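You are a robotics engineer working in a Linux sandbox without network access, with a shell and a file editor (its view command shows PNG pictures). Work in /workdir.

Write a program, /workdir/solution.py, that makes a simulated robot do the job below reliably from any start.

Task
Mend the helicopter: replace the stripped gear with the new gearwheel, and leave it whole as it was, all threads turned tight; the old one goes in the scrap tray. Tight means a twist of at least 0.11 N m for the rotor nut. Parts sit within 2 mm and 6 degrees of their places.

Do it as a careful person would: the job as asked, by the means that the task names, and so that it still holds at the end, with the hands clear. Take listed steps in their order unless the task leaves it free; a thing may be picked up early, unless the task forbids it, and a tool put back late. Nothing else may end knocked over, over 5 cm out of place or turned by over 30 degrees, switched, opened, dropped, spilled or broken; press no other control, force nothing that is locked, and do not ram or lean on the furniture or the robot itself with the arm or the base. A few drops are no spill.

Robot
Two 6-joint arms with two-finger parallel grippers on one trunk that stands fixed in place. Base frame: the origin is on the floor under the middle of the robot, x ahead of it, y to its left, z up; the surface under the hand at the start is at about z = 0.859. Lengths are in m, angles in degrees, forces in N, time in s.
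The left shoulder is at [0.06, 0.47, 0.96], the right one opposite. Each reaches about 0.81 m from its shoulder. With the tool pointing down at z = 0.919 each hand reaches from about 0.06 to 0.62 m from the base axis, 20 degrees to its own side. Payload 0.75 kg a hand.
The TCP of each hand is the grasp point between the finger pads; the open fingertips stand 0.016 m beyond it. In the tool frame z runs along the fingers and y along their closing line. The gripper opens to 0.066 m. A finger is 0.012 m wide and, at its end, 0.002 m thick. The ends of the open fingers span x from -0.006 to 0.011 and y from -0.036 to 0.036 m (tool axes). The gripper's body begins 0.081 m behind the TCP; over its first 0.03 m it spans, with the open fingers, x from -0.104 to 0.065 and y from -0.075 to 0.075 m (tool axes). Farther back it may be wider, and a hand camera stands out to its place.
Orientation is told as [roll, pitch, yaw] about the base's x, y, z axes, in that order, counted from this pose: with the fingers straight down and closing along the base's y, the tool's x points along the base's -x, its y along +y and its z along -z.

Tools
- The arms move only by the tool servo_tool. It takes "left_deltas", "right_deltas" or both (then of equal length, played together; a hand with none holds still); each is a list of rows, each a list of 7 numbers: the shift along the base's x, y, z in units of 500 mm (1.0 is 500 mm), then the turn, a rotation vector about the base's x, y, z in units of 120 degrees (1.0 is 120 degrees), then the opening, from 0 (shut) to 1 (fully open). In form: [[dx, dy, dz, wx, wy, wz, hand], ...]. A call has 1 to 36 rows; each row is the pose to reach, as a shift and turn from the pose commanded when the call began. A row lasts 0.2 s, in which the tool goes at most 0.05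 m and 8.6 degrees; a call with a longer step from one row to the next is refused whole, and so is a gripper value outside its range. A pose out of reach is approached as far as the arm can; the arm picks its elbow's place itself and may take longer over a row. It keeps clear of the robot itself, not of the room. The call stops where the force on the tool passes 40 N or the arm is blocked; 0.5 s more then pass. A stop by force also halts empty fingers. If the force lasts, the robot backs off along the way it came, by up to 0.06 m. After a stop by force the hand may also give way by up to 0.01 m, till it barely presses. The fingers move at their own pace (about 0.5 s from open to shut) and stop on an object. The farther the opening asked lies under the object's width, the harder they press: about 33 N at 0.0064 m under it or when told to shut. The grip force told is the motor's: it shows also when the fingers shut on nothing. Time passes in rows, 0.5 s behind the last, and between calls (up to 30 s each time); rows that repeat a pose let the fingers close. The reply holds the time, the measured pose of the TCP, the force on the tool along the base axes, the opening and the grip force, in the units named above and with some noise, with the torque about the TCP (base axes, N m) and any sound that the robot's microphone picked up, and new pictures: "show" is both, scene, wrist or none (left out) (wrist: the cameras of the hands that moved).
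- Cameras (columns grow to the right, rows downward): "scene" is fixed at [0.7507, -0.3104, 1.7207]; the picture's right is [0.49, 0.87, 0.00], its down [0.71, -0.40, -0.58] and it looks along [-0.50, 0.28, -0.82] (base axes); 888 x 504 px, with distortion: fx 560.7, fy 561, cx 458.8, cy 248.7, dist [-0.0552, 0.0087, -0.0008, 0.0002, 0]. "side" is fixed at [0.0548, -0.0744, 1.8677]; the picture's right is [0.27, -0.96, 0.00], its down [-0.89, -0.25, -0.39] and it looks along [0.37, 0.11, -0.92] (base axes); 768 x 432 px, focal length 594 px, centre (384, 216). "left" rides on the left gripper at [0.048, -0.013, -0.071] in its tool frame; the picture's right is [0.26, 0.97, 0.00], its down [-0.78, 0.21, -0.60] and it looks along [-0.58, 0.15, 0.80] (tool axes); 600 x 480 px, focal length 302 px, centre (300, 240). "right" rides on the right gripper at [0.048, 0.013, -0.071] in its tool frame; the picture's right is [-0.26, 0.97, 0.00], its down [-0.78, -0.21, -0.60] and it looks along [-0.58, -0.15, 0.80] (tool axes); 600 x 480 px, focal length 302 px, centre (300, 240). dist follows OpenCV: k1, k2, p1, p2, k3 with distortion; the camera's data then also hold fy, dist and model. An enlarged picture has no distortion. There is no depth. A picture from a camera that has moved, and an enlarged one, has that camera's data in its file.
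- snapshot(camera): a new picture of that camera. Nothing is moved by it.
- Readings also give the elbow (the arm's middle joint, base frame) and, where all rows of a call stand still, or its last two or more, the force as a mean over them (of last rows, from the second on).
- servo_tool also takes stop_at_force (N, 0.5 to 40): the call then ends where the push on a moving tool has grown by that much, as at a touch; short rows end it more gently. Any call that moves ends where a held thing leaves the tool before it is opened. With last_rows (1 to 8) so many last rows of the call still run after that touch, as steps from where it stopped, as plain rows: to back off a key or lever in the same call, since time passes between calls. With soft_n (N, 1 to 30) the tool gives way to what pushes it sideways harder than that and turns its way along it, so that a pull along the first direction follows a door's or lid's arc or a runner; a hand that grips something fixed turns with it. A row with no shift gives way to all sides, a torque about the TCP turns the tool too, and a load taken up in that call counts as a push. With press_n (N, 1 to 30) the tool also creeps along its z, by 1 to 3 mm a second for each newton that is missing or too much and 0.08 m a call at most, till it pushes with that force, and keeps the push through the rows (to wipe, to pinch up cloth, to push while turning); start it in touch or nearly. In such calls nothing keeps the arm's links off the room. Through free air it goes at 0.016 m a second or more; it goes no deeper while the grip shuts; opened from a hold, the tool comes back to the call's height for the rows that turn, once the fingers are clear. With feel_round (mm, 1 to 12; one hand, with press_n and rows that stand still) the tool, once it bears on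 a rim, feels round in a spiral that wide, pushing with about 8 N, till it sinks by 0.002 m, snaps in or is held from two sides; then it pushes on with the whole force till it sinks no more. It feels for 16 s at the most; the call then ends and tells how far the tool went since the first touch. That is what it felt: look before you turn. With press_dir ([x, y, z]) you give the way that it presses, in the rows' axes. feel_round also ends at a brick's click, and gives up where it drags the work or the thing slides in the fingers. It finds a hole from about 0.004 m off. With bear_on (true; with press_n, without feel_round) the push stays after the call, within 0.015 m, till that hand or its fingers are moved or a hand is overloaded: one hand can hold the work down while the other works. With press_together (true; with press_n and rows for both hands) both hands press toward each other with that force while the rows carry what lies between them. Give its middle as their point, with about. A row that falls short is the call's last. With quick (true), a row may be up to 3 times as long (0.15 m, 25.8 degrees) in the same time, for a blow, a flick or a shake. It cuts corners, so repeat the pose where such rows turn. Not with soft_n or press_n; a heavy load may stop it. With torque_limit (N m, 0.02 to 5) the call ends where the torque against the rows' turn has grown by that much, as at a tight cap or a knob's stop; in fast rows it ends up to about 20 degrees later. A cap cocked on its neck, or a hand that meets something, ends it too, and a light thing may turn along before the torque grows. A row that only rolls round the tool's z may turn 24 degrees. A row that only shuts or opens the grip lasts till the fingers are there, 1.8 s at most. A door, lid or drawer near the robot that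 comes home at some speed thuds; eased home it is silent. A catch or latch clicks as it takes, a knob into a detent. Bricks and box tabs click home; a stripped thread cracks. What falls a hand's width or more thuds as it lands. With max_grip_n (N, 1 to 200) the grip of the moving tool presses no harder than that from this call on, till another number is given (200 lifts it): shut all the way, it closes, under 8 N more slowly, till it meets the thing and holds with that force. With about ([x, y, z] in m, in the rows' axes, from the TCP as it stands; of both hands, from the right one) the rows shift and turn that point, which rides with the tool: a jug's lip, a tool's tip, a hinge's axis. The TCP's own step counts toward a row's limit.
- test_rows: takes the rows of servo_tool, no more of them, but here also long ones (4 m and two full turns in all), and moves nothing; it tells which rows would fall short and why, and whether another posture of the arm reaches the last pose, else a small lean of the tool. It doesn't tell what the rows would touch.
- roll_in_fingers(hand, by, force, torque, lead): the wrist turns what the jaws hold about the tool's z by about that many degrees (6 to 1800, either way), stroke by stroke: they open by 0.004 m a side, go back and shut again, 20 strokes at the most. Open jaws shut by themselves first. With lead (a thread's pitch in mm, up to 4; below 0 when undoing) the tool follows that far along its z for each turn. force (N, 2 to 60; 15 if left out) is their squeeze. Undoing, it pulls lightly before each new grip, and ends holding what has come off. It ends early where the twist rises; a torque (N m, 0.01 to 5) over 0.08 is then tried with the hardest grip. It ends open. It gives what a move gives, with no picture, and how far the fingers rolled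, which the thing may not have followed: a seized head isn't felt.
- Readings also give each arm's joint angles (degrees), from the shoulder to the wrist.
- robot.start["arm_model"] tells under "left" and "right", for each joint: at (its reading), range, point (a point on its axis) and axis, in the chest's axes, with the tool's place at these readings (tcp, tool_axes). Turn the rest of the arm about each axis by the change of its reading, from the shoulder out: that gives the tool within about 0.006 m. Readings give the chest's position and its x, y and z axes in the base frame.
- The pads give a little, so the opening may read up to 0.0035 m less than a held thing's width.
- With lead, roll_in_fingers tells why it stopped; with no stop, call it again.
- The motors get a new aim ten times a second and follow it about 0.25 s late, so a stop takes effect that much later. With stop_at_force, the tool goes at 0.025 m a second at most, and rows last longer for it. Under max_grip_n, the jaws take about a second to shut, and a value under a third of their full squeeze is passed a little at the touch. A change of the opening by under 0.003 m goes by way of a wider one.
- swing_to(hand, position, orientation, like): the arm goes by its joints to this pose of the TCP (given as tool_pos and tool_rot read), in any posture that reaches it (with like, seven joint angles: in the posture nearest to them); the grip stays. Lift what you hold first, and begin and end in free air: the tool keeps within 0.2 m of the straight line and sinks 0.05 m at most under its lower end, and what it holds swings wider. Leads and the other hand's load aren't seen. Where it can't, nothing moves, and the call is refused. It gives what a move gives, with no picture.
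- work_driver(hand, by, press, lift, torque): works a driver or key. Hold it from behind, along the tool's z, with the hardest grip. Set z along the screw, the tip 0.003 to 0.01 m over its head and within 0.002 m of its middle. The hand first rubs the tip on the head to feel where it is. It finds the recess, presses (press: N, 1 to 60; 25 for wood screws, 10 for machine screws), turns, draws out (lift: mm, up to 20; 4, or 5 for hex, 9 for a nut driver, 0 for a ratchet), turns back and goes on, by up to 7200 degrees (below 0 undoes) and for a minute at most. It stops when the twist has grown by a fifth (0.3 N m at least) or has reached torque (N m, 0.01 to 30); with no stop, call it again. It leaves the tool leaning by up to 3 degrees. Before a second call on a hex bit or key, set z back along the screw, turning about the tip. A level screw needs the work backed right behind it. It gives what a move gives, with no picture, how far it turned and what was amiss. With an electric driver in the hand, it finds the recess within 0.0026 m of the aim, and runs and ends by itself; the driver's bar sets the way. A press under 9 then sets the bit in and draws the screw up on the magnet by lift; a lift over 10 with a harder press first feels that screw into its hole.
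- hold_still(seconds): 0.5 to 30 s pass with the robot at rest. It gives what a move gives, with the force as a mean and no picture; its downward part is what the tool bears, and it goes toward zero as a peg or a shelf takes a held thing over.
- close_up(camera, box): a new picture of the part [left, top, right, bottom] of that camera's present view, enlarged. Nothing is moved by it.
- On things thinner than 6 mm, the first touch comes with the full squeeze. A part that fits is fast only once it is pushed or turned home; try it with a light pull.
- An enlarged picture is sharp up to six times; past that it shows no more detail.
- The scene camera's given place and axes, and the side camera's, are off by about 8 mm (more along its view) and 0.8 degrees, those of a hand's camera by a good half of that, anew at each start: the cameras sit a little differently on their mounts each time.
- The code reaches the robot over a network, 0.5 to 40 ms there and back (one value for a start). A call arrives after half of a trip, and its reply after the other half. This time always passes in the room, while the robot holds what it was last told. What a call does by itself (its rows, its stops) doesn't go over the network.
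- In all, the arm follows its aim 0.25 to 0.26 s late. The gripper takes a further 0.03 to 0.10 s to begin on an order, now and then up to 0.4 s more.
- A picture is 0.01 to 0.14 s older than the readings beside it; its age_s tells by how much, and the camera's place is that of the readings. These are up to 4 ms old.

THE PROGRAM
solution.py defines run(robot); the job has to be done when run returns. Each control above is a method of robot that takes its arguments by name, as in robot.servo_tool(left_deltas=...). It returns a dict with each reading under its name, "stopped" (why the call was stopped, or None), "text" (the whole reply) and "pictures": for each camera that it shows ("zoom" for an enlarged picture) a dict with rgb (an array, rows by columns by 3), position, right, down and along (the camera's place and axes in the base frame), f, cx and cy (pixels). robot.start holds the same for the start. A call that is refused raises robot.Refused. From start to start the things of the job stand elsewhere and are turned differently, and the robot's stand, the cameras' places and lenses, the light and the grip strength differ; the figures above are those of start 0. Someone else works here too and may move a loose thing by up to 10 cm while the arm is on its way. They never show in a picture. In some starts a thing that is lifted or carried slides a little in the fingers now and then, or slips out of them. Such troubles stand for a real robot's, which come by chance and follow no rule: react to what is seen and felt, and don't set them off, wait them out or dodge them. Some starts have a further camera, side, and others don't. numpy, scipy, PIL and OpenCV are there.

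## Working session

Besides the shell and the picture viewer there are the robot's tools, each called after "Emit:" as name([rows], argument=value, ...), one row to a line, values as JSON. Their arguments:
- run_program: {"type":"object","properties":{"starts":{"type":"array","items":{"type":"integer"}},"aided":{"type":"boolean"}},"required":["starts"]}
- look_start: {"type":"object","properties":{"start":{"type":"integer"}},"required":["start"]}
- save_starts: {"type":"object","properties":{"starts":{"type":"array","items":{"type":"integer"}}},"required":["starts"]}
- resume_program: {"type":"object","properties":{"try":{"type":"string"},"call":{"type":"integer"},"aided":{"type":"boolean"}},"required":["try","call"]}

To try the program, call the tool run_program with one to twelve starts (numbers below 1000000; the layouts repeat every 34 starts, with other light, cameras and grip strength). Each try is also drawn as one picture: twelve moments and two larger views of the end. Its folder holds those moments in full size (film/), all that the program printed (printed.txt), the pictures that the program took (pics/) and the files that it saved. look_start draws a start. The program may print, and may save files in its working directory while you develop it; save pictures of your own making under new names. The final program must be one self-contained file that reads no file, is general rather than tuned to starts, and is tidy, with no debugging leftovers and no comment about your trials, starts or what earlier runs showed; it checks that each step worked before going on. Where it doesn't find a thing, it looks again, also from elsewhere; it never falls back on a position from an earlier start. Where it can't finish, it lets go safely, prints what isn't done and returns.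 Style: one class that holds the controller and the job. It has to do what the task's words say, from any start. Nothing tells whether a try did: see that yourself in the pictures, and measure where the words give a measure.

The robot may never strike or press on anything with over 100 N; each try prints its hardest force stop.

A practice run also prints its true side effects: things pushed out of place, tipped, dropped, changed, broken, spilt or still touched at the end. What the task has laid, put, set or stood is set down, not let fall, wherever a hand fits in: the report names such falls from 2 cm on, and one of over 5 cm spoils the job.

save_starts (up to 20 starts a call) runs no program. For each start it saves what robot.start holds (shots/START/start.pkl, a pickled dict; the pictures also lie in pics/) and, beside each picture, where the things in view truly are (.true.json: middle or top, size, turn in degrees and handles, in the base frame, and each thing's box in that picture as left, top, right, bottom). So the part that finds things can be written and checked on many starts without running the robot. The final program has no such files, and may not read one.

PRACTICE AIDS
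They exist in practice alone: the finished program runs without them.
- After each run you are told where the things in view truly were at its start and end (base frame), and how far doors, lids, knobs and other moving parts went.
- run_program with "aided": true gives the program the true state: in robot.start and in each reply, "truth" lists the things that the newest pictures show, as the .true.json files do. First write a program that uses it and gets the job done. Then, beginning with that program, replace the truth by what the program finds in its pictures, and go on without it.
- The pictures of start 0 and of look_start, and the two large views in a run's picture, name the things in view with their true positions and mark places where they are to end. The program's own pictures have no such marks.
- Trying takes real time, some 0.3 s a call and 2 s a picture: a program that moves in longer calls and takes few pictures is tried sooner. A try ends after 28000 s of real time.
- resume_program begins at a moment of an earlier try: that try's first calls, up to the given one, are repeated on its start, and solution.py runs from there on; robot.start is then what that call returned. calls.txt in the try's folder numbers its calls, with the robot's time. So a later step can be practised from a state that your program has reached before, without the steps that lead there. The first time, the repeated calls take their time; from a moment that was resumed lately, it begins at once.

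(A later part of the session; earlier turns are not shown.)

```bash
cd /workdir; cat src/d_pictures.py src/e_class.py
```

```text
# ---------------------------------------------------------------- pictures

def camera_pose(picture):
    axes = np.array([picture["right"], picture["down"], picture["along"]]).T
    return frame(np.array(picture["position"]) * 1e3, Rotation.from_matrix(axes).as_matrix())


def make_view(picture, camera):
    rgb, f = picture["rgb"], picture["f"]
    centre = np.array([picture["cx"], picture["cy"]]) - 0.5
    if picture.get("dist") is not None:
        lens = np.array([[f, 0, centre[0]], [0, picture.get("fy", f), centre[1]], [0, 0, 1]])
        ideal = np.array([[f, 0, centre[0]], [0, f, centre[1]], [0, 0, 1]])
        rgb = cv2.undistort(rgb, lens, np.array(picture["dist"], float), None, ideal)
    r, g, b = cv2.split(np.log(cv2.GaussianBlur(rgb.astype(np.float32), (0, 0), 0.9) + 40))
    tones = np.dstack([(r + g + b) / 3, r - g, 0.7 * ((r + g) / 2 - b)])
    bright = tones[..., 0] >= np.percentile(tones[..., 0], 70)
    tones -= np.median(tones[bright], axis=0)
    return SimpleNamespace(camera=camera, rgb=rgb, tones=tones, f=f, centre=centre,
                           size=np.array(rgb.shape[1::-1]), open=np.ones(rgb.shape[:2], np.uint8))


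def project(view, points):
    return view.centre + view.f * points[..., :2] / np.maximum(points[..., 2:], 1e-3)


def sample(image, pixels, border=cv2.BORDER_REPLICATE):
    pixels = pixels.astype(np.float32)
    return cv2.remap(image, pixels[..., 0], pixels[..., 1], cv2.INTER_LINEAR, borderMode=border)


def steps_along(view, pixels, normals, reach):
    """The strongest colour steps along each normal: their offsets in pixels, and weights."""
    offsets = np.arange(-reach - 2.0, reach + 2.5)
    rays = pixels[:, None] + offsets[None, :, None] * normals[:, None]
    aside = normals[:, None, ::-1] * [1, -1]
    profile = sum(sample(view.tones, rays + k * aside) for k in (-1.5, 0, 1.5)) / 3
    slope = norm(profile[:, 2:] - profile[:, :-2], axis=2) / 2
    a, b, c = slope[:, :-2], slope[:, 1:-1], slope[:, 2:]
    peaks = np.where((b > a) & (b >= c), b, 0)
    places = offsets[2:-2] + np.clip((a - c) / np.minimum(2 * (a - 2 * b + c), -1e-9), -0.5, 0.5)
    best = np.argsort(-peaks, axis=1)[:, :4]
    peaks = np.take_along_axis(peaks, best, 1)
    weights = np.clip((peaks - 0.008) / 0.03, 0, 1) * (0.5 + 0.5 * np.clip(peaks / 0.15, 0, 1))
    return np.take_along_axis(places, best, 1), weights


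def tint(tones, colour):
    """How much, from 0 to 1, the tones are of a colour; the bright bench counts as white."""
    red, yellow = tones[..., 1], tones[..., 2]
    amounts = {"red": red / 0.35, "blue": -yellow / 0.18, "yellow": (yellow - np.abs(red) / 2) / 0.12,
               "plain": 1.5 - np.hypot(red, yellow) / 0.12}
    return np.clip(amounts[colour], 0, 1)


def direction(normals):
    return np.round(np.arctan2(normals[:, 1], normals[:, 0]) / (np.pi / 8)).astype(int) % 8


def edge_maps(tones, width):
    """For eight directions, how much like an edge the picture is about each pixel."""
    gx, gy = cv2.Sobel(tones, -1, 1, 0) / 8, cv2.Sobel(tones, -1, 0, 1) / 8
    xx, xy, yy = (gx * gx).sum(2), (gx * gy).sum(2), (gy * gy).sum(2)
    strength = np.clip((np.sqrt(xx + yy) - 0.008) / 0.04, 0, 1)
    maps = []
    for angle in np.arange(8) * np.pi / 8:
        c, s = float(np.cos(angle)), float(np.sin(angle))
        edge = ((c * c * xx + 2 * c * s * xy + s * s * yy) / (xx + yy + 1e-9)) ** 3 * strength
        edge = cv2.GaussianBlur(cv2.dilate(edge, np.ones((2 * width + 1,) * 2)), (0, 0), max(width, 0.7))
        maps.append(edge - 0.7 * cv2.blur(edge, (41, 41)))
    return np.array(maps)


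# ---------------------------------------------------------------- controller and job

SIDES = ("left", "right")
OTHER = dict(zip(SIDES, SIDES[::-1]))
BENCH = 868.0  # nominal height of the work board
DEPTHS = (0, 18, 36)  # how far under it a part is sought, for it may have fallen over the front edge
CRUISE = 168.0  # fingers and loads travel this high over it
LIGHT_GRIP, GRIP, FIRM_GRIP = 6.0, 25.0, 200.0  # N: to carry, to draw off or fit, to turn the nut
STROKE = 300.0  # degrees that the wrist turns the nut in one grip
THREAD_TURNS = 6.0  # from the nut's seat to where it comes off
TIGHT, JAM = 0.11, 0.08  # N m: the twist that is asked, and one that a free nut never needs
SWERVES = (0, 11, -11)  # degrees round the shoulder between views of one thing
TIPPING = (-38, 42)  # degrees that the hand leans before and after it tips the nut over
ASIDES = [(0, 0)] * 2 + [polar(radius, angle)[:2] for radius in (0.9, 1.6) for angle in (0, 180, 90, 270)]
MAP_LOW, MAP_SIZE, MAP_GRAIN = np.array([180.0, -500.0]), np.array([180, 520]), 3.0


class Mechanic:
    """Keeps one estimate of arms, cameras and things, moves by it, and does the repair."""

    def __init__(self, robot):
        self.robot = robot
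        self.random = np.random.default_rng(0)
        self.arms = {side: make_arm(robot.start, side) for side in SIDES}
        self.things = {**THINGS, **FINGERS}
        self.nodes = {}
        self.doubt = np.zeros((0, 0))
        self.take_readings(robot.start)
        for side, arm in self.arms.items():
            arm.mount = inv(forward(arm, arm.joints)[0]) @ camera_pose(robot.start["pictures"][side])
            self.distrust(side)
        self.refresh_hands()
        self.place("scene camera", None, camera_pose(robot.start["pictures"]["scene"]), spread(8, 0.8))
        self.bench = BENCH
        self.bare = np.zeros(MAP_SIZE[::-1], bool)
        self.working, self.calibrated = "left", set()
        self.mishaps = 0
        self.home = None
        self.nut_turns = 0.0
        self.twists = []

    # ------------------------------------------------------------ the estimate

    def place(self, name, parent, pose, sigma):
        """Put a thing at a pose in its parent's frame, forgetting what was known of it."""
        if name in self.nodes:
            slot = self.nodes[name].slot
        else:
            slot = slice(len(self.doubt), len(self.doubt) + 6)
            self.doubt = np.pad(self.doubt, (0, 6))
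        self.nodes[name] = SimpleNamespace(parent=parent, pose=pose, slot=slot)
        self.doubt[slot, :] = self.doubt[:, slot] = 0
        self.loosen(name, sigma)

    def loosen(self, name, sigma):
        slot = self.nodes[name].slot
        self.doubt[slot, slot] += np.diag(sigma ** 2)

    def distrust(self, side):
        """Forget what is known of the errors in an arm's readings and its camera's mount."""
        self.arms[side].offset[:] = 0
        self.place(f"{side} arm", None, None, np.radians([1.0, 0.6, 0.6, 2.5, 2.5, 2.5]))
        self.place(f"{side} camera", side, self.arms[side].mount, spread(4, 0.5))

    def stand(self, name, pose, mm, degrees, height=0.0):
        """Believe a thing to stand upright on the bench, under a pose."""
        place = (*pose[:2, 3], self.bench + height)
        self.place(name, None, upright(place, heading(pose)), spread((mm, mm, 1), (0.1, 0.1, degrees)))

    def suppose(self, name, pose):
        """Believe a thing to stand somewhere near a pose; a part may be on the board or beside it."""
        self.stand(name, pose, 12, 4, min(pose[2, 3] - self.bench, 0))
        if name in PARTS:
            self.loosen(name, spread((0, 0, 8), 0))

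    def lost(self, name):
        slot = self.nodes[name].slot
        return self.doubt[slot, slot][0, 0] > 10 ** 2

    def spin(self, name, degrees):
        node, change = self.nodes[name], adjoint(upright(degrees=-degrees))
        node.pose = node.pose @ upright(degrees=degrees)
        self.doubt[node.slot] = change @ self.doubt[node.slot]
        self.doubt[:, node.slot] = self.doubt[:, node.slot] @ change.T

    def thread(self, name, height, degrees=0.0):
        """Believe a part to be on the mast."""
        self.place(name, "helicopter", upright((0, 0, height), degrees), spread(0.2, (0.2, 0.2, 1)))

    def on_mast(self, name):
        return inv(self.pose("helicopter")) @ self.pose(name)

    def load(self, side):
        return (self.group(side)[1:] or [None])[0]

    def chain(self, name):
        """A thing's pose in the base frame, and the twist that each unknown gives it."""
        if name is None:
            return np.eye(4), np.zeros((6, len(self.doubt)))
        node = self.nodes[name]
        pose, slopes = self.chain(node.parent)
        if node.pose is None:
            arm = self.arms[name.split()[0]]
            pose, slopes[:, node.slot] = forward(arm, arm.joints + arm.offset)
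        else:
            pose = pose @ node.pose
            slopes[:, node.slot] = adjoint(pose)
        return pose, slopes

    def pose(self, name):
        return self.chain(name)[0]

    def group(self, name):
        """A thing and the parts that sit on it."""
        return [name] + [n for n in THINGS if n in self.nodes and self.nodes[n].parent == name]

    def correct(self, step):
        for name, node in self.nodes.items():
            if node.pose is None:
                self.arms[name.split()[0]].offset += step[node.slot]
            else:
                node.pose = node.pose @ twist(step[node.slot])

    def remember(self):
        return ({name: SimpleNamespace(**vars(node)) for name, node in self.nodes.items()},
                [arm.offset.copy() for arm in self.arms.values()], self.doubt.copy(), self.things["nut"])

    def recall(self, memory):
        nodes, offsets, doubt, self.things["nut"] = memory
        self.nodes = {name: SimpleNamespace(**vars(node)) for name, node in nodes.items()}
        self.doubt = doubt.copy()
        for arm, offset in zip(self.arms.values(), offsets):
            arm.offset = offset.copy()

    # ------------------------------------------------------------ seeing

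    def photograph(self, camera):
        reply = self.robot.snapshot(camera=camera)
        return make_view(reply["pictures"][camera], f"{camera} camera")

    def enlarge(self, view, point, times):
        half = view.size / times / 2
        middle = np.clip(project(view, carry(inv(self.pose(view.camera)), point)), half, view.size - half)
        corners = np.r_[middle - half, middle + half].tolist()
        reply = self.robot.close_up(camera=view.camera.split()[0], box=corners)
        return make_view(reply["pictures"]["zoom"], view.camera)

    def edges_in_sight(self, view, name, alone=False):
        """Where the edges of a thing should show, and how they move with the unknowns."""
        shape, (pose, slopes) = self.things[name].shape, self.chain(name)
        camera, camera_slopes = self.chain(view.camera)
        eye, to_camera = camera[:3, 3], inv(camera)
        local = outline(shape, carry(inv(pose), eye))
        points = carry(pose, local)
        seen = carry(to_camera, points)
        pixels = project(view, seen)
        along = project(view, carry(to_camera @ pose, local + 0.1 * shape.along)) - pixels
        good = (seen[:, 2] > 10) & (norm(along, axis=1) * seen[:, 2] / view.f > 0.03)
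        if not alone:
            good &= (pixels > 3).all(1) & (pixels < view.size - 4).all(1)
        for other in [name] if alone else [n for n in self.nodes if n in self.things]:
            into = inv(self.pose(other))
            apart = not self.nodes[name].parent and other not in self.group(name)
            skin = -1.0 if "finger" in other and other != name else -2.0 if apart else 0.35
            good[good] = ~hidden(self.things[other].shape, carry(into, points[good]), carry(into, eye), skin)
        points, seen, normals = points[good], seen[good], unit(along[good])[:, ::-1] * [-1, 1]
        pull = np.c_[normals, -(normals * seen[:, :2]).sum(1) / seen[:, 2]] * (view.f / seen[:, 2:])
        pull = pull @ camera[:3, :3].T
        return SimpleNamespace(local=local[good], pixels=pixels[good], normals=normals,
                               slopes=np.c_[pull, np.cross(points, pull)] @ (slopes - camera_slopes))

    def fit(self, views, names, widths=(4, 2.5, 1.5, 1.0), head_start=None):
        """Refine the estimate so that the things' edges fall on edges in the views."""
        total = np.zeros(len(self.doubt)) if head_start is None else head_start.copy()
        self.correct(total)
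        identity, firmness = np.eye(len(total)), np.zeros_like(self.doubt)
        for width in widths:
            found = [(view, self.edges_in_sight(view, name)) for view in views for name in names]
            found = [(e.slopes, *steps_along(view, e.pixels, e.normals, int(3 * width + 2)))
                     for view, e in found if len(e.pixels)]
            if not found:
                return
            slopes, offsets, weights = (np.vstack(column) for column in zip(*found))
            sigma = np.clip(1.5 * np.sqrt((slopes @ self.doubt * slopes).sum(1)), 1.0, width)
            step = np.zeros_like(total)
            for _ in range(4):
                left = offsets - (slopes @ step)[:, None]
                share = weights * np.exp(-0.5 * (left / sigma[:, None]) ** 2)
                mass = share.sum(1)
                miss = (share * left).sum(1) / (mass + 1e-9) + slopes @ (step + total)
                trust = mass / (mass + 0.15) / (1.8 * sigma) ** 2
                firmness = slopes.T @ (slopes * trust[:, None])
                step = solve(identity + self.doubt @ firmness, self.doubt @ (slopes.T @ (trust * miss))) - total
            self.correct(step)
            total += step
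        self.doubt = solve(identity + self.doubt @ firmness, self.doubt)
        self.doubt = (self.doubt + self.doubt.T) / 2

    def evidence(self, view, name):
        """For each sample of a thing's edges, how well it shows where it is believed to be."""
        if not hasattr(view, "sharp"):
            view.sharp = edge_maps(view.tones, 0)
        edges = self.edges_in_sight(view, name)
        u, v = np.round(edges.pixels).astype(int).T
        return view.sharp[direction(edges.normals), v, u]

    def match(self, view, names):
        scores = np.concatenate([self.evidence(view, name) for name in names])
        return scores.sum() / max(len(scores), 25)

    def coloured(self, view, name):
        """Whether a small loose part shows its colour where it is believed to be; others pass by shape."""
        about = self.things[name]
        if name not in PARTS or name == "rotor head" or self.nodes[name].parent:
            return True
        pixels = project(view, carry(inv(self.pose(view.camera)) @ self.pose(name), about.paint))
        return tint(sample(view.tones, pixels[None]), about.colour).mean() > 0.2

    def sight_heading(self, view, name):
        """Try every heading of a part against a view, and keep one that shows clearly better."""
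        period, scores = self.things[name].period, []
        for _ in range(period // 2):
            scores.append(self.match(view, [name]))
            self.spin(name, 2)
        best = 2 * np.argmax(scores) * (max(scores) > scores[0] + 0.025)
        self.spin(name, wrap(best, period) - period)

    def sight_boss(self, view):
        """Either way up the nut has the same outline: see whether its boss is on top."""
        memory, score, about = self.remember(), self.evidence(view, "nut").sum(), self.things["nut"]
        other = self.things["nut"] = NUTS[2 - about.quarters]
        self.nodes["nut"].pose = self.nodes["nut"].pose @ frame((0, 0, about.middle - other.middle))
        self.fit([view], ["nut"])
        if self.evidence(view, "nut").sum() < score + 3:
            self.recall(memory)

    def guesses(self, view, names, count=3):
        """Likely corrections of the estimate, found by trying many against the view's edges."""
        if not hasattr(view, "soft"):
            view.soft = edge_maps(view.tones, 2)
        (pose, slopes), (camera, camera_slopes) = self.chain(names[0]), self.chain(view.camera)
        edges = [self.edges_in_sight(view, name, alone=len(names) == 1) for name in names]
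        points = np.vstack([carry(inv(pose) @ self.pose(n), e.local) for n, e in zip(names, edges)])
        layers = direction(np.vstack([e.normals for e in edges]))
        if len(points) < 10:
            return []
        some = self.random.permutation(len(points))[:160]
        points, layers = points[some].astype(np.float32), layers[some]
        slopes = inv(adjoint(pose)) @ (slopes - camera_slopes)
        covariance = slopes @ self.doubt @ slopes.T + np.diag(spread(0.05, 0.02) ** 2)
        root, seen = np.linalg.cholesky(covariance), inv(camera) @ pose
        maps = np.pad(view.soft, ((0, 0), (1, 1), (1, 1)))

        def score(draws):
            steps = draws @ root.T
            axes = (seen[:3, :3] @ Rotation.from_rotvec(steps[:, 3:]).as_matrix()).astype(np.float32)
            spots = points @ axes.transpose(0, 2, 1) + carry(seen, steps[:, :3])[:, None].astype(np.float32)
            pixels = np.clip(project(view, spots) + 1.5, 0, view.size + 1).astype(np.int32)
            return maps[layers, pixels[..., 1], pixels[..., 0]].mean(1) - 0.002 * (draws ** 2).sum(1)

        draws = self.random.normal(size=(12000, 6)) * 1.3
        scores = np.concatenate([score(some) for some in np.split(draws, 6)])
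        best = np.argsort(-scores)[:40]
        draws, scores = draws[best], scores[best]
        for stride in (0.4, 0.25, 0.15, 0.1, 0.06, 0.03):
            trials = draws[:, None] + stride * self.random.normal(size=(len(draws), 40, 6))
            trials[:, 0] = draws
            scores = score(trials.reshape(-1, 6)).reshape(len(draws), -1)
            draws, scores = trials[np.arange(len(draws)), scores.argmax(1)], scores.max(1)
        chosen = []
        for step in draws[np.argsort(-scores)] @ root.T:
            pixels = project(view, carry(seen @ twist(step), points))
            if len(chosen) < count and all(np.median(norm(pixels - p, axis=1)) > 4 for _, p in chosen):
                chosen.append((step, pixels))
        return [self.doubt @ slopes.T @ solve(covariance, step) for step, _ in chosen]

    def lock(self, view, names):
        """Search widely for things that stand together, keep the best fit and rate it."""
        memory = self.remember()
        results = [(0.0, memory)]
        for guess in self.guesses(view, names):
            self.fit([view], names, head_start=guess)
            results.append((self.match(view, names), self.remember()))
            self.recall(memory)
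        score, memory = max(results, key=lambda result: result[0])
        self.recall(memory)
        return score

    def sight_fingers(self, side):
        """Find how the hand camera is mounted from the dark outline of the fingers."""
        view = self.photograph(side)
        light = cv2.GaussianBlur(view.tones[..., 0], (0, 0), 1.5)
        camera = self.nodes[view.camera]
        fingers, points, normals = [f"{side} finger 1", f"{side} finger -1"], [], []
        for name in fingers:
            edges = self.edges_in_sight(view, name, alone=True)
            seen = inv(camera.pose) @ self.nodes[name].pose
            inside = project(view, carry(seen, [3, 6 * int(name.split()[-1]), -4]))
            outward = np.sign(((edges.pixels - inside) * edges.normals).sum(1))
            points.append(carry(seen, edges.local))
            normals.append(edges.normals * outward[:, None])
        grid = np.stack(np.meshgrid(*[np.arange(-12, 12.1)] * 3), -1).reshape(-1, 3)
        pixels, normals = project(view, np.vstack(points) - grid[:, None]), np.vstack(normals)
        contrast = sample(light, pixels + 4 * normals) - sample(light, pixels - 4 * normals)
        guess = np.zeros(len(self.doubt))
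        guess[camera.slot][:3] = grid[np.clip(contrast, -0.6, 0.6).mean(1).argmax()]
        self.fit([view], fingers, head_start=guess)
        return self.match(view, fingers)
```

```bash
cd /workdir; cat src/f_finding.py src/g_moving.py
```

```text
    # ------------------------------------------------------------ finding

    def overhead(self, view, low, size, grain, height):
        """The view's tones on a level grid above the bench, and where it covers the grid."""
        xs, ys = np.meshgrid(*(low[k] + grain * np.arange(size[k]) for k in (0, 1)))
        seen = carry(inv(self.pose(view.camera)), np.dstack([xs, ys, 0 * xs + self.bench + height]))
        pixels = np.clip(project(view, seen), -10, 2000)
        return sample(view.tones, pixels), sample(view.open, pixels, cv2.BORDER_CONSTANT) > 0

    def blank_others(self, view, name):
        """Close a view to the search for a thing wherever it shows other known things."""
        view.open[:] = 1
        for other in set(self.nodes) & set(self.things) - set(self.group(name)):
            into = inv(self.pose(view.camera)) @ self.pose(other)
            for corners in (carry(into, body.corners) for body in self.things[other].shape.solids):
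                if corners[:, 2].min() > 5 and not self.lost(other):
                    cv2.fillConvexPoly(view.open, cv2.convexHull(project(view, corners).astype(np.int32)), 0)
        view.open = cv2.erode(view.open, np.ones((9, 9)))

    def template(self, name):
        """Edges of a thing and its parts as seen from above, and the points that show colours."""
        eye, marks = np.array([0, 0, 1e4]), []
        poses = {n: inv(self.pose(name)) @ self.pose(n) for n in self.group(name)}
        for part, pose in poses.items():
            shape, about = self.things[part].shape, self.things[part]
            points = carry(pose, outline(shape, eye))
            normals = np.cross(shape.along @ pose[:3, :3].T, [0, 0, 1])
            good = norm(normals, axis=1) > 0.7
            for other, place in poses.items():
                good &= ~hidden(self.things[other].shape, carry(inv(place), points), eye, 0.35)
            marks += [(point, normal, None) for point, normal in zip(points[good], normals[good])]
        marks = [marks[k] for k in self.random.permutation(len(marks))[:140]]
        for part, pose in poses.items():
            marks += [(point, np.zeros(3), self.things[part].colour) for point in carry(pose, self.things[part].paint)]
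        return marks

    def front_edge(self):
        return MAP_LOW[0] + MAP_GRAIN * self.bare.any(0).argmax()

    def scan(self, view, name, middle, reach, count=3):
        """Score, pose and model for likely places of a thing within reach (x, y) of the middle."""
        self.blank_others(view, name)
        found, believed = [], self.things[name]
        for about in NUTS[:2] if name == "nut" else [believed]:
            self.things[name] = about
            for depth in DEPTHS if name in PARTS and self.bare.any() else [0]:
                found += [(score, pose, about)
                          for score, pose in self.scan_level(view, name, middle, reach, -depth, count)
                          if not depth or pose[0, 3] < self.front_edge() + 30]
        self.things[name] = believed
        return sorted(found, key=lambda hit: -hit[0])[:count + 1]

    def scan_level(self, view, name, middle, reach, height, count):
        marks = self.template(name)
        radius = max(norm(point[:2]) for point, _, _ in marks)
        grain = 3.0 if radius > 100 else 1.5
        pad, size = int(radius / grain) + 2, (2 * np.broadcast_to(reach, 2) / grain).astype(int)
        low = np.asarray(middle[:2]) - reach
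        headings = np.arange(0, self.things[name].period, np.degrees(2.5 * grain / radius))
        scores = np.zeros((len(headings), size[1], size[0]), np.float32)
        paints = sum(colour is not None for _, _, colour in marks)
        for level in {round(point[2] / 5) for point, _, _ in marks}:
            points, normals, colours = zip(*(mark for mark in marks if round(mark[0][2] / 5) == level))
            tones, covered = self.overhead(
                view, low - pad * grain, size + 2 * pad, grain, height + np.mean(points, 0)[2])
            edges = edge_maps(tones, 1) * covered / (len(marks) - paints)
            tints = {colour: tint(tones, colour) * covered * (0.3 / paints) for colour in colours if colour}
            for score, degrees in zip(scores, headings):
                pose = upright(degrees=degrees)
                spots = np.round(carry(pose, points)[:, :2] / grain).astype(int) + pad
                for (u, v), layer, colour in zip(spots, direction(carry(pose, normals)), colours):
                    score += (tints[colour] if colour else edges[layer])[v:v + size[1], u:u + size[0]]
        best, found = scores.max(0), []
        for _ in range(count):
            v, u = np.unravel_index(best.argmax(), best.shape)
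            place = (*(low + grain * np.array([u, v])), self.bench + height)
            found.append((best[v, u], upright(place, headings[scores[:, v, u].argmax()])))
            cv2.circle(best, (int(u), int(v)), int(25 / grain), -1, -1)
        return found

    def trials(self, view, name, reach):
        """Fit a thing to a view in ever bolder ways; yields how well it shows after each."""
        names, memory, parent = self.group(name), self.remember(), self.nodes[name].parent
        slack = {None: spread((1, 1, 0.03), (0.01, 0.01, 1)),
                 "helicopter": spread((0, 0, 0.5), (0, 0, 1.5))}.get(parent, spread(0.35, 0.7))
        self.loosen(name, slack)
        self.fit([view], names)
        yield self.match(view, names)
        self.recall(memory)
        self.loosen(name, 6 * slack)
        yield self.lock(view, names)
        self.recall(memory)
        if parent == "helicopter" or "rotor head" in names:
            spinning = name if parent else "rotor head"
            self.sight_heading(view, spinning)
            self.loosen(spinning, spread(0, (0, 0, 10)))
            self.lock(view, [spinning])
            self.loosen(name, slack)
            self.fit([view], names)
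            yield self.match(view, names)
            self.recall(memory)
        hits = self.scan(view, name, self.pose(name)[:, 3], reach) if reach else []
        level = [(pose, about, 0) for _, pose, about in hits if self.vacant(name, pose)]
        askew = [(pose, about, 8) for pose, about, _ in [(self.pose(name), self.things[name], 0)] + level[:2]]
        for pose, self.things[name], lean in level + askew * (name in PARTS and not parent):
            self.suppose(name, pose)
            self.loosen(name, spread((0, 0, lean), (lean, lean, 0)))
            yield self.lock(view, names) - 0.005 * lean
            self.recall(memory)

    def vacant(self, name, pose):
        """Whether no other known thing stands where this one seems to be."""
        return all(norm(self.pose(other)[:2, 3] - pose[:2, 3]) > 25 for other in THINGS
                   if other in self.nodes and self.nodes[other].parent is None
                   and other != name and "scrap tray" not in (name, other))

    def confirm(self, view, name, reach=0, least=0.33):
        """Refine a thing's pose from a view; where it doesn't show, nothing changes."""
        kept = memory = self.remember()
        bar = min(least, 0.27)  # right where the thing is expected, less proof will do
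        for score in self.trials(view, name, reach):
            if score > bar and self.coloured(view, name):
                bar, kept = score + 0.04, self.remember()
                if score > 0.47:
                    break
            bar = max(bar, least)
        self.recall(kept)
        if kept is memory:
            return False
        if name == "swashplate":
            self.sight_heading(view, name)
        if name == "nut" and self.nodes[name].parent != "helicopter" and not self.things[name].square:
            self.sight_boss(view)
        return True

    def viewpoint(self, side, name, swerve):
        """A tool pose, swerve degrees round the shoulder, from which the camera faces a thing."""
        arm, target = self.arms[side], self.pose(name)[:3, 3]
        radius = min(norm((target - arm.shoulder)[:2]) - (30 if name in PARTS else 45), 480)
        x, y, _ = arm.shoulder + polar(radius, azimuth(arm, target) + swerve)
        return pointing_down((x, y, self.bench + 215), np.degrees(np.arctan2(target[1] - y, target[0] - x)))

    def survey(self, side, pose):
        """A view from a pose, with the fingers wide apart if they are empty."""
        self.travel(side, pose)
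        if self.arms[side].opening < 1 and not self.load(side):
            self.set_jaws(side, 66)
        return self.photograph(side)

    def sweep(self, side):
        """Views of the whole bench that a hand can reach."""
        arm = self.arms[side]
        for aside in (-440, -410, -280, -140, 0, 140, 280, 410, 440):
            place = (min(330, arm.shoulder[0] + np.sqrt(480 ** 2 - aside ** 2)), arm.shoulder[1] + aside)
            if -350 < place[1] < 800:
                degrees = aside / (20 if abs(aside) < 440 else 7)
                yield self.survey(side, pointing_down((*place, self.bench + 235), degrees))

    def overview(self, view, name):
        return [pose for _, pose, _ in self.scan(view, name, (380, 200), np.array([280, 720]))]

    def leads(self, name):
        """Places where a lost thing may be: from the scene camera, then from sweeps of the bench."""
        self.rest(self.working)
        yield from self.overview(self.photograph("scene"), name)
        for side in SIDES if name in PARTS else [self.working]:
            if name in PARTS:
                self.employ(side)
            hits = [hit for view in self.sweep(side)
                    for hit in self.scan(view, name, self.pose(side)[:2, 3] + (120, 0), 180, 1)]
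            yield from (pose for score, pose, _ in sorted(hits, key=lambda hit: -hit[0])[:4] if score > 0.5)

    def shows(self, name, swerve, reach=0):
        return self.confirm(self.survey(self.working, self.viewpoint(self.working, name, swerve)), name, reach)

    def visit(self, name):
        """Whether a thing shows near where it is believed to be; a part must show from two sides."""
        distances = {side: norm((self.pose(name)[:3, 3] - arm.shoulder)[:2]) for side, arm in self.arms.items()}
        if min(distances.values()) < 200:
            return False
        if name in PARTS:
            self.employ(min(SIDES, key=lambda side: distances[side] - 150 * (side == self.working)))
        return any(self.shows(name, first, reach=140)
                   and (name not in PARTS or any(self.shows(name, second) for second in SWERVES if second != first))
                   for first in SWERVES)

    def find(self, name):
        """Look for a thing on the bench where it is believed to be, then everywhere."""
        self.open_empty_hands()
        if self.visit(name):
            return
        for pose in self.leads(name):
            if self.vacant(name, pose):
                self.suppose(name, pose)
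                if self.visit(name):
                    return
        raise RuntimeError(f"the {name} is nowhere to be seen")

    def look(self, side, name=None, closely=False):
        """Refine the poses of a thing and of what the hand holds; a thing that has gone is sought."""
        view, load = self.photograph(side), self.load(side)
        base = name and (self.nodes[name].parent or name)
        if load:
            self.confirm(view, load, least=0.2)
        if base and not self.confirm(view, base):
            before = self.pose(base)
            self.find(base)
            if base == "helicopter" and norm(gap(self.pose(base), before)[:2]) > 25:
                self.home = self.pose(base)  # someone has put it elsewhere
            raise InterruptedError(f"the {base} was not where it had been")
        if base != name and not self.confirm(view, name, least=0.2):
            self.suppose(name, self.pose(name))
            self.find(name)
            raise InterruptedError(f"the {name} was not on the mast")
        if closely:
            self.look_closely(view, load or name, (self.group(base) if base else []) + self.group(side)[1:])

    def look_closely(self, view, middle, names):
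        self.fit([self.enlarge(view, carry(self.pose(middle), (0, 0, 8)), 2.2)], names)

    def chart(self, view):
        """Note where a view shows bare bench."""
        tones, covered = self.overhead(view, MAP_LOW, MAP_SIZE, MAP_GRAIN, 0)
        slope = norm(np.dstack([cv2.Sobel(tones, -1, 1, 0), cv2.Sobel(tones, -1, 0, 1)]), axis=2) / 8
        plain = covered & (slope < 0.045) & (tones[..., 0] > -0.9) & (tint(tones, "plain") > 0.2)
        plain = cv2.morphologyEx(plain.astype(np.uint8), cv2.MORPH_OPEN, np.ones((3, 3)))
        count, patches = cv2.connectedComponents(plain, connectivity=4)
        if count > 1:
            known = np.flatnonzero(np.bincount(patches[self.bare], minlength=count)[1:] > 150)
            self.bare |= np.isin(patches - 1, [*known, np.bincount(patches.ravel())[1:].argmax()])

    # ------------------------------------------------------------ moving

    def take_readings(self, reply):
        self.reply = reply
        for side, arm in self.arms.items():
            axes = Rotation.from_euler("xyz", reply[f"{side}_tool_rot"], degrees=True).as_matrix()
            pose = frame(np.array(reply[f"{side}_tool_pos"]) * 1e3, axes @ DOWN)
            arm.joints = backward(arm, pose, np.radians(reply[f"{side}_joint angles"])[JOINTS])
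            arm.width = reply[f"{side}_width"] * 1e3

    def refresh_hands(self):
        for side, arm in self.arms.items():
            self.place(side, f"{side} arm", np.eye(4), spread(0.3, 0.12))
            for s in (1, -1):
                self.place(f"{side} finger {s}", side, frame((0, s * arm.width / 2, 0)), spread((0, 0.3, 0), 0))

    def command(self, tool, **arguments):
        self.take_readings(getattr(self.robot, tool)(**arguments))
        self.refresh_hands()
        return self.reply

    def play(self, side, aims, degrees_a_row=8, **options):
        """Send the arm through commanded poses."""
        arm, limit = self.arms[side], np.array([45.0, np.radians(degrees_a_row)])
        rows, last = [], arm.aim
        for aim in aims:
            step = gap(aim, last)
            count = int(np.ceil(max(1, *(norm(step.reshape(2, 3), axis=1) / limit))))
            rows += [moved(last, step * (k + 1) / count) for k in range(count)]
            last = aim
        while rows:
            deltas = []
            while rows and len(deltas) < 36:
                delta = gap(rows[0], arm.aim) / np.repeat([500, np.radians(120)], 3)
                if norm(delta.reshape(2, 3), axis=1).max() > 0.95:
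                    break
                deltas.append([*delta.tolist(), arm.opening])
                last = rows.pop(0)
            stopped = self.command("servo_tool", **{f"{side}_deltas": deltas}, **options)["stopped"]
            arm.aim = last
            if not stopped and norm(gap(last, aim_for(arm, arm.joints))[:3]) > 30:
                stopped = "it fell short"
            if stopped:
                self.command("hold_still", seconds=1.0)
                arm.way[:], arm.astray = 0, True
                arm.aim = aim_for(arm, arm.joints)
            name = self.load(side)
            if name and arm.width < self.things[name].across - 5:
                self.release(name)
                raise InterruptedError(f"the {name} slipped out of the fingers")
            if stopped:
                raise InterruptedError(f"the {side} arm stopped: {stopped}")

    def round_mast(self, name):
        x, y, z = self.on_mast(name)[:3, 3]
        return np.hypot(x, y) < 4 and z < MAST_TOP + 10

    def release(self, name):
        """Believe a part that has left the hand to have sunk straight down."""
        if self.round_mast(name):
            self.thread(name, THREAD_TOP if name == "nut" else self.things[name].seat, heading(self.on_mast(name)))
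        else:
            self.suppose(name, self.pose(name))

    def glide(self, side, *goals, pace=25.0, free=True):
        """Move the tool straight through poses, at pace mm a row, leading each joint by its friction."""
        arm, aims = self.arms[side], []
        joints = arm.joints + arm.offset
        start = forward(arm, joints)[0]
        self.loosen(f"{side} arm", np.full(6, np.radians(0.006) * np.sqrt(norm(gap(goals[-1], start)[:3]))))
        for goal in goals:
            step = gap(goal, start)
            count = int(np.ceil(max(1, norm(step[:3]) / pace, norm(step[3:]) * 200 / pace)))
            for k in range(count):
                pose = moved(start, step * (k + 1) / count)
                if headroom(arm, pose) < -30:
                    raise RuntimeError(f"the {side} arm does not reach so far")
                ahead = backward(arm, raised(pose, min(0, headroom(arm, pose))), joints)
                moving = np.abs(ahead - joints) > np.radians(0.06) / count
                arm.way = np.where(moving, np.sign(ahead - joints), arm.way)
                joints = ahead
                aims.append(aim_for(arm, joints - arm.offset))
            start = goal
        self.play(side, aims + aims[-1:] * 3)
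        if free:
            miss = np.clip(arm.joints + arm.offset - joints, -0.01, 0.01)
            arm.trim = np.clip(arm.trim + 0.35 * miss, -0.012, 0.012)

    def cruising(self, side, pose):
        """The pose raised so that fingers and load clear everything, as far as the arm reaches."""
        arm, load, points = self.arms[side], self.load(side), FINGERTIP[None]
        if load:
            points = np.vstack([points, carry(self.nodes[load].pose, self.things[load].bulk)])
        for _ in range(3):
            pose = moved(pose, overbend(arm, pose))
            rise = max(0.0, self.bench + CRUISE - carry(pose, points)[:, 2].min())
            pose = raised(pose, min(rise, headroom(arm, pose)))
        return pose

    def route(self, side, start, goal):
        """The corners of the way between two places; a small load goes round the nose, not over it."""
        if self.load(side) in (None, "rotor head"):
            return np.array([start, goal])
        mast = self.pose("helicopter")
        ends = carry(inv(mast), [start, goal])[:, :2]
        order = np.argsort(norm(ends, axis=1))
        (near, far), back = ends[order], np.sign(mast[0, 0])
        corners = [carry(mast, (65 * back, y, CRUISE + 15)) for y in (50, 170)
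                   if norm(near) < 30 and abs(far[0]) < 65 and far[1] > y + 20]
        corners = [corner for corner in corners if headroom(self.arms[side], pointing_down(corner)) > -10]
        return np.array([start, *corners[::order[1] - order[0]], goal])

    def travel(self, side, goal):
        """Rise, and go over everything to above a pose; the wrist never rolls through its limit."""
        arm = self.arms[side]
        if arm.astray:
            self.glide(side, self.cruising(side, self.pose(side)), pace=8, free=False)
            self.swing(side, forward(arm, arm.joints)[0], np.degrees(np.insert(arm.joints, 2, 0)))
        start = self.pose(side)
        spin = (wrist_roll(arm, goal) + azimuth(arm, goal[:3, 3])
                - wrist_roll(arm, start) - azimuth(arm, start[:3, 3]))
        lean = turn([0, 0, np.radians(-spin)]) @ gap(goal, upright(degrees=spin) @ start)[3:]
        corners = self.route(side, start[:3, 3], goal[:3, 3])
        covered = np.r_[0, np.cumsum(norm(np.diff(corners[:, :2], axis=0), axis=1) + 0.01)]
        count = int(np.ceil(max(covered[-1] / 24, abs(spin) / 7, np.degrees(norm(lean)) / 5)))

        def under_way(share):
            x, y = (np.interp(share * covered[-1], covered, corners[:, k]) for k in (0, 1))
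            z = start[2, 3] + share * (goal[2, 3] - start[2, 3])
            return upright((x, y, z), spin * share) @ frame(axes=turn(lean * share) @ start[:3, :3])

        self.glide(side, *(self.cruising(side, under_way(share)) for share in (0, 0, *np.linspace(0, 1, count + 1))))

    def swing(self, side, aim, posture):
        """Command a pose outright, so that the steps that follow count from a known one."""
        arm = self.arms[side]
        angles = Rotation.from_matrix(aim[:3, :3] @ DOWN).as_euler("xyz", degrees=True)
        arm.astray = False
        self.command("swing_to", hand=side, position=(aim[:3, 3] / 1e3).tolist(), orientation=angles.tolist(),
                     like=[float(angle) for angle in posture])
        arm.aim, arm.trim = aim, np.zeros(6)

    def rest(self, side):
        """Go high and to the side, out of the way of the other arm and the scene camera."""
        arm, outward = self.arms[side], 25 if side == "left" else -25
        goal = pointing_down((*(arm.shoulder + polar(260, outward))[:2], BENCH + 280), outward)
        if arm.aim is None:
            self.swing(side, goal, (-25, -15, 0, 90, 0, 105, 0))
        else:
            self.travel(side, goal)

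    def roll(self, side, degrees, **options):
        """Turn the wrist alone, counterclockwise as seen from above."""
        arm = self.arms[side]
        count = 1 + int(abs(degrees) / 20.5)
        aims = [arm.aim @ upright(degrees=-degrees * (k + 1) / count) for k in range(count)]
        arm.way[5] = np.sign(degrees * forward(arm, arm.joints)[1][5, 5])
        self.play(side, aims + aims[-1:] * 2, degrees_a_row=23, **options)

    def bear(self, side, newtons):
        """Lean down on what the hand holds or touches; with 0, neither push nor pull."""
        arm = self.arms[side]
        pose, screws = forward(arm, arm.joints + arm.offset)
        levers = -(adjoint(frame(-pose[:3, 3])) @ screws)[2] / 1e3
        arm.way = np.where(np.abs(levers) > 0.08, np.sign(levers * newtons), 0)
        step = gap(aim_for(arm, arm.joints + newtons * levers / STIFFNESS), arm.aim)
        self.play(side, [moved(arm.aim, step * share) for share in (0.4, 0.7, 1.0)])

    def set_jaws(self, side, width, **options):
        arm = self.arms[side]
        arm.opening = float(np.clip(width / 66, 0, 1))
        self.play(side, [arm.aim] * 4, **options)

    def open_empty_hands(self):
        for side, arm in self.arms.items():
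            if arm.opening == 0 and not self.load(side):
                self.set_jaws(side, arm.width + 16)

    def settle(self, side, goal, within=1.0, level=1.8):
        """Bring the fingertips to rest at the goal, coming slowly from above."""
        for lenience in (1, 1, 1, 1.2, 1.5, 2, 2.5, 3):
            miss = carry(self.pose(side), FINGERTIP) - carry(goal, FINGERTIP)
            aside, above = norm(miss[:2]), miss[2]
            if aside < within * lenience and abs(above) < level + lenience - 1:
                return
            if abs(above) < level:
                self.glide(side, raised(goal, above), pace=0.5)
                continue
            if above < 4:
                self.glide(side, raised(goal, 6), pace=4)
            self.glide(side, goal, pace=1.0)
        raise InterruptedError(f"the {side} hand does not get to its place")
```

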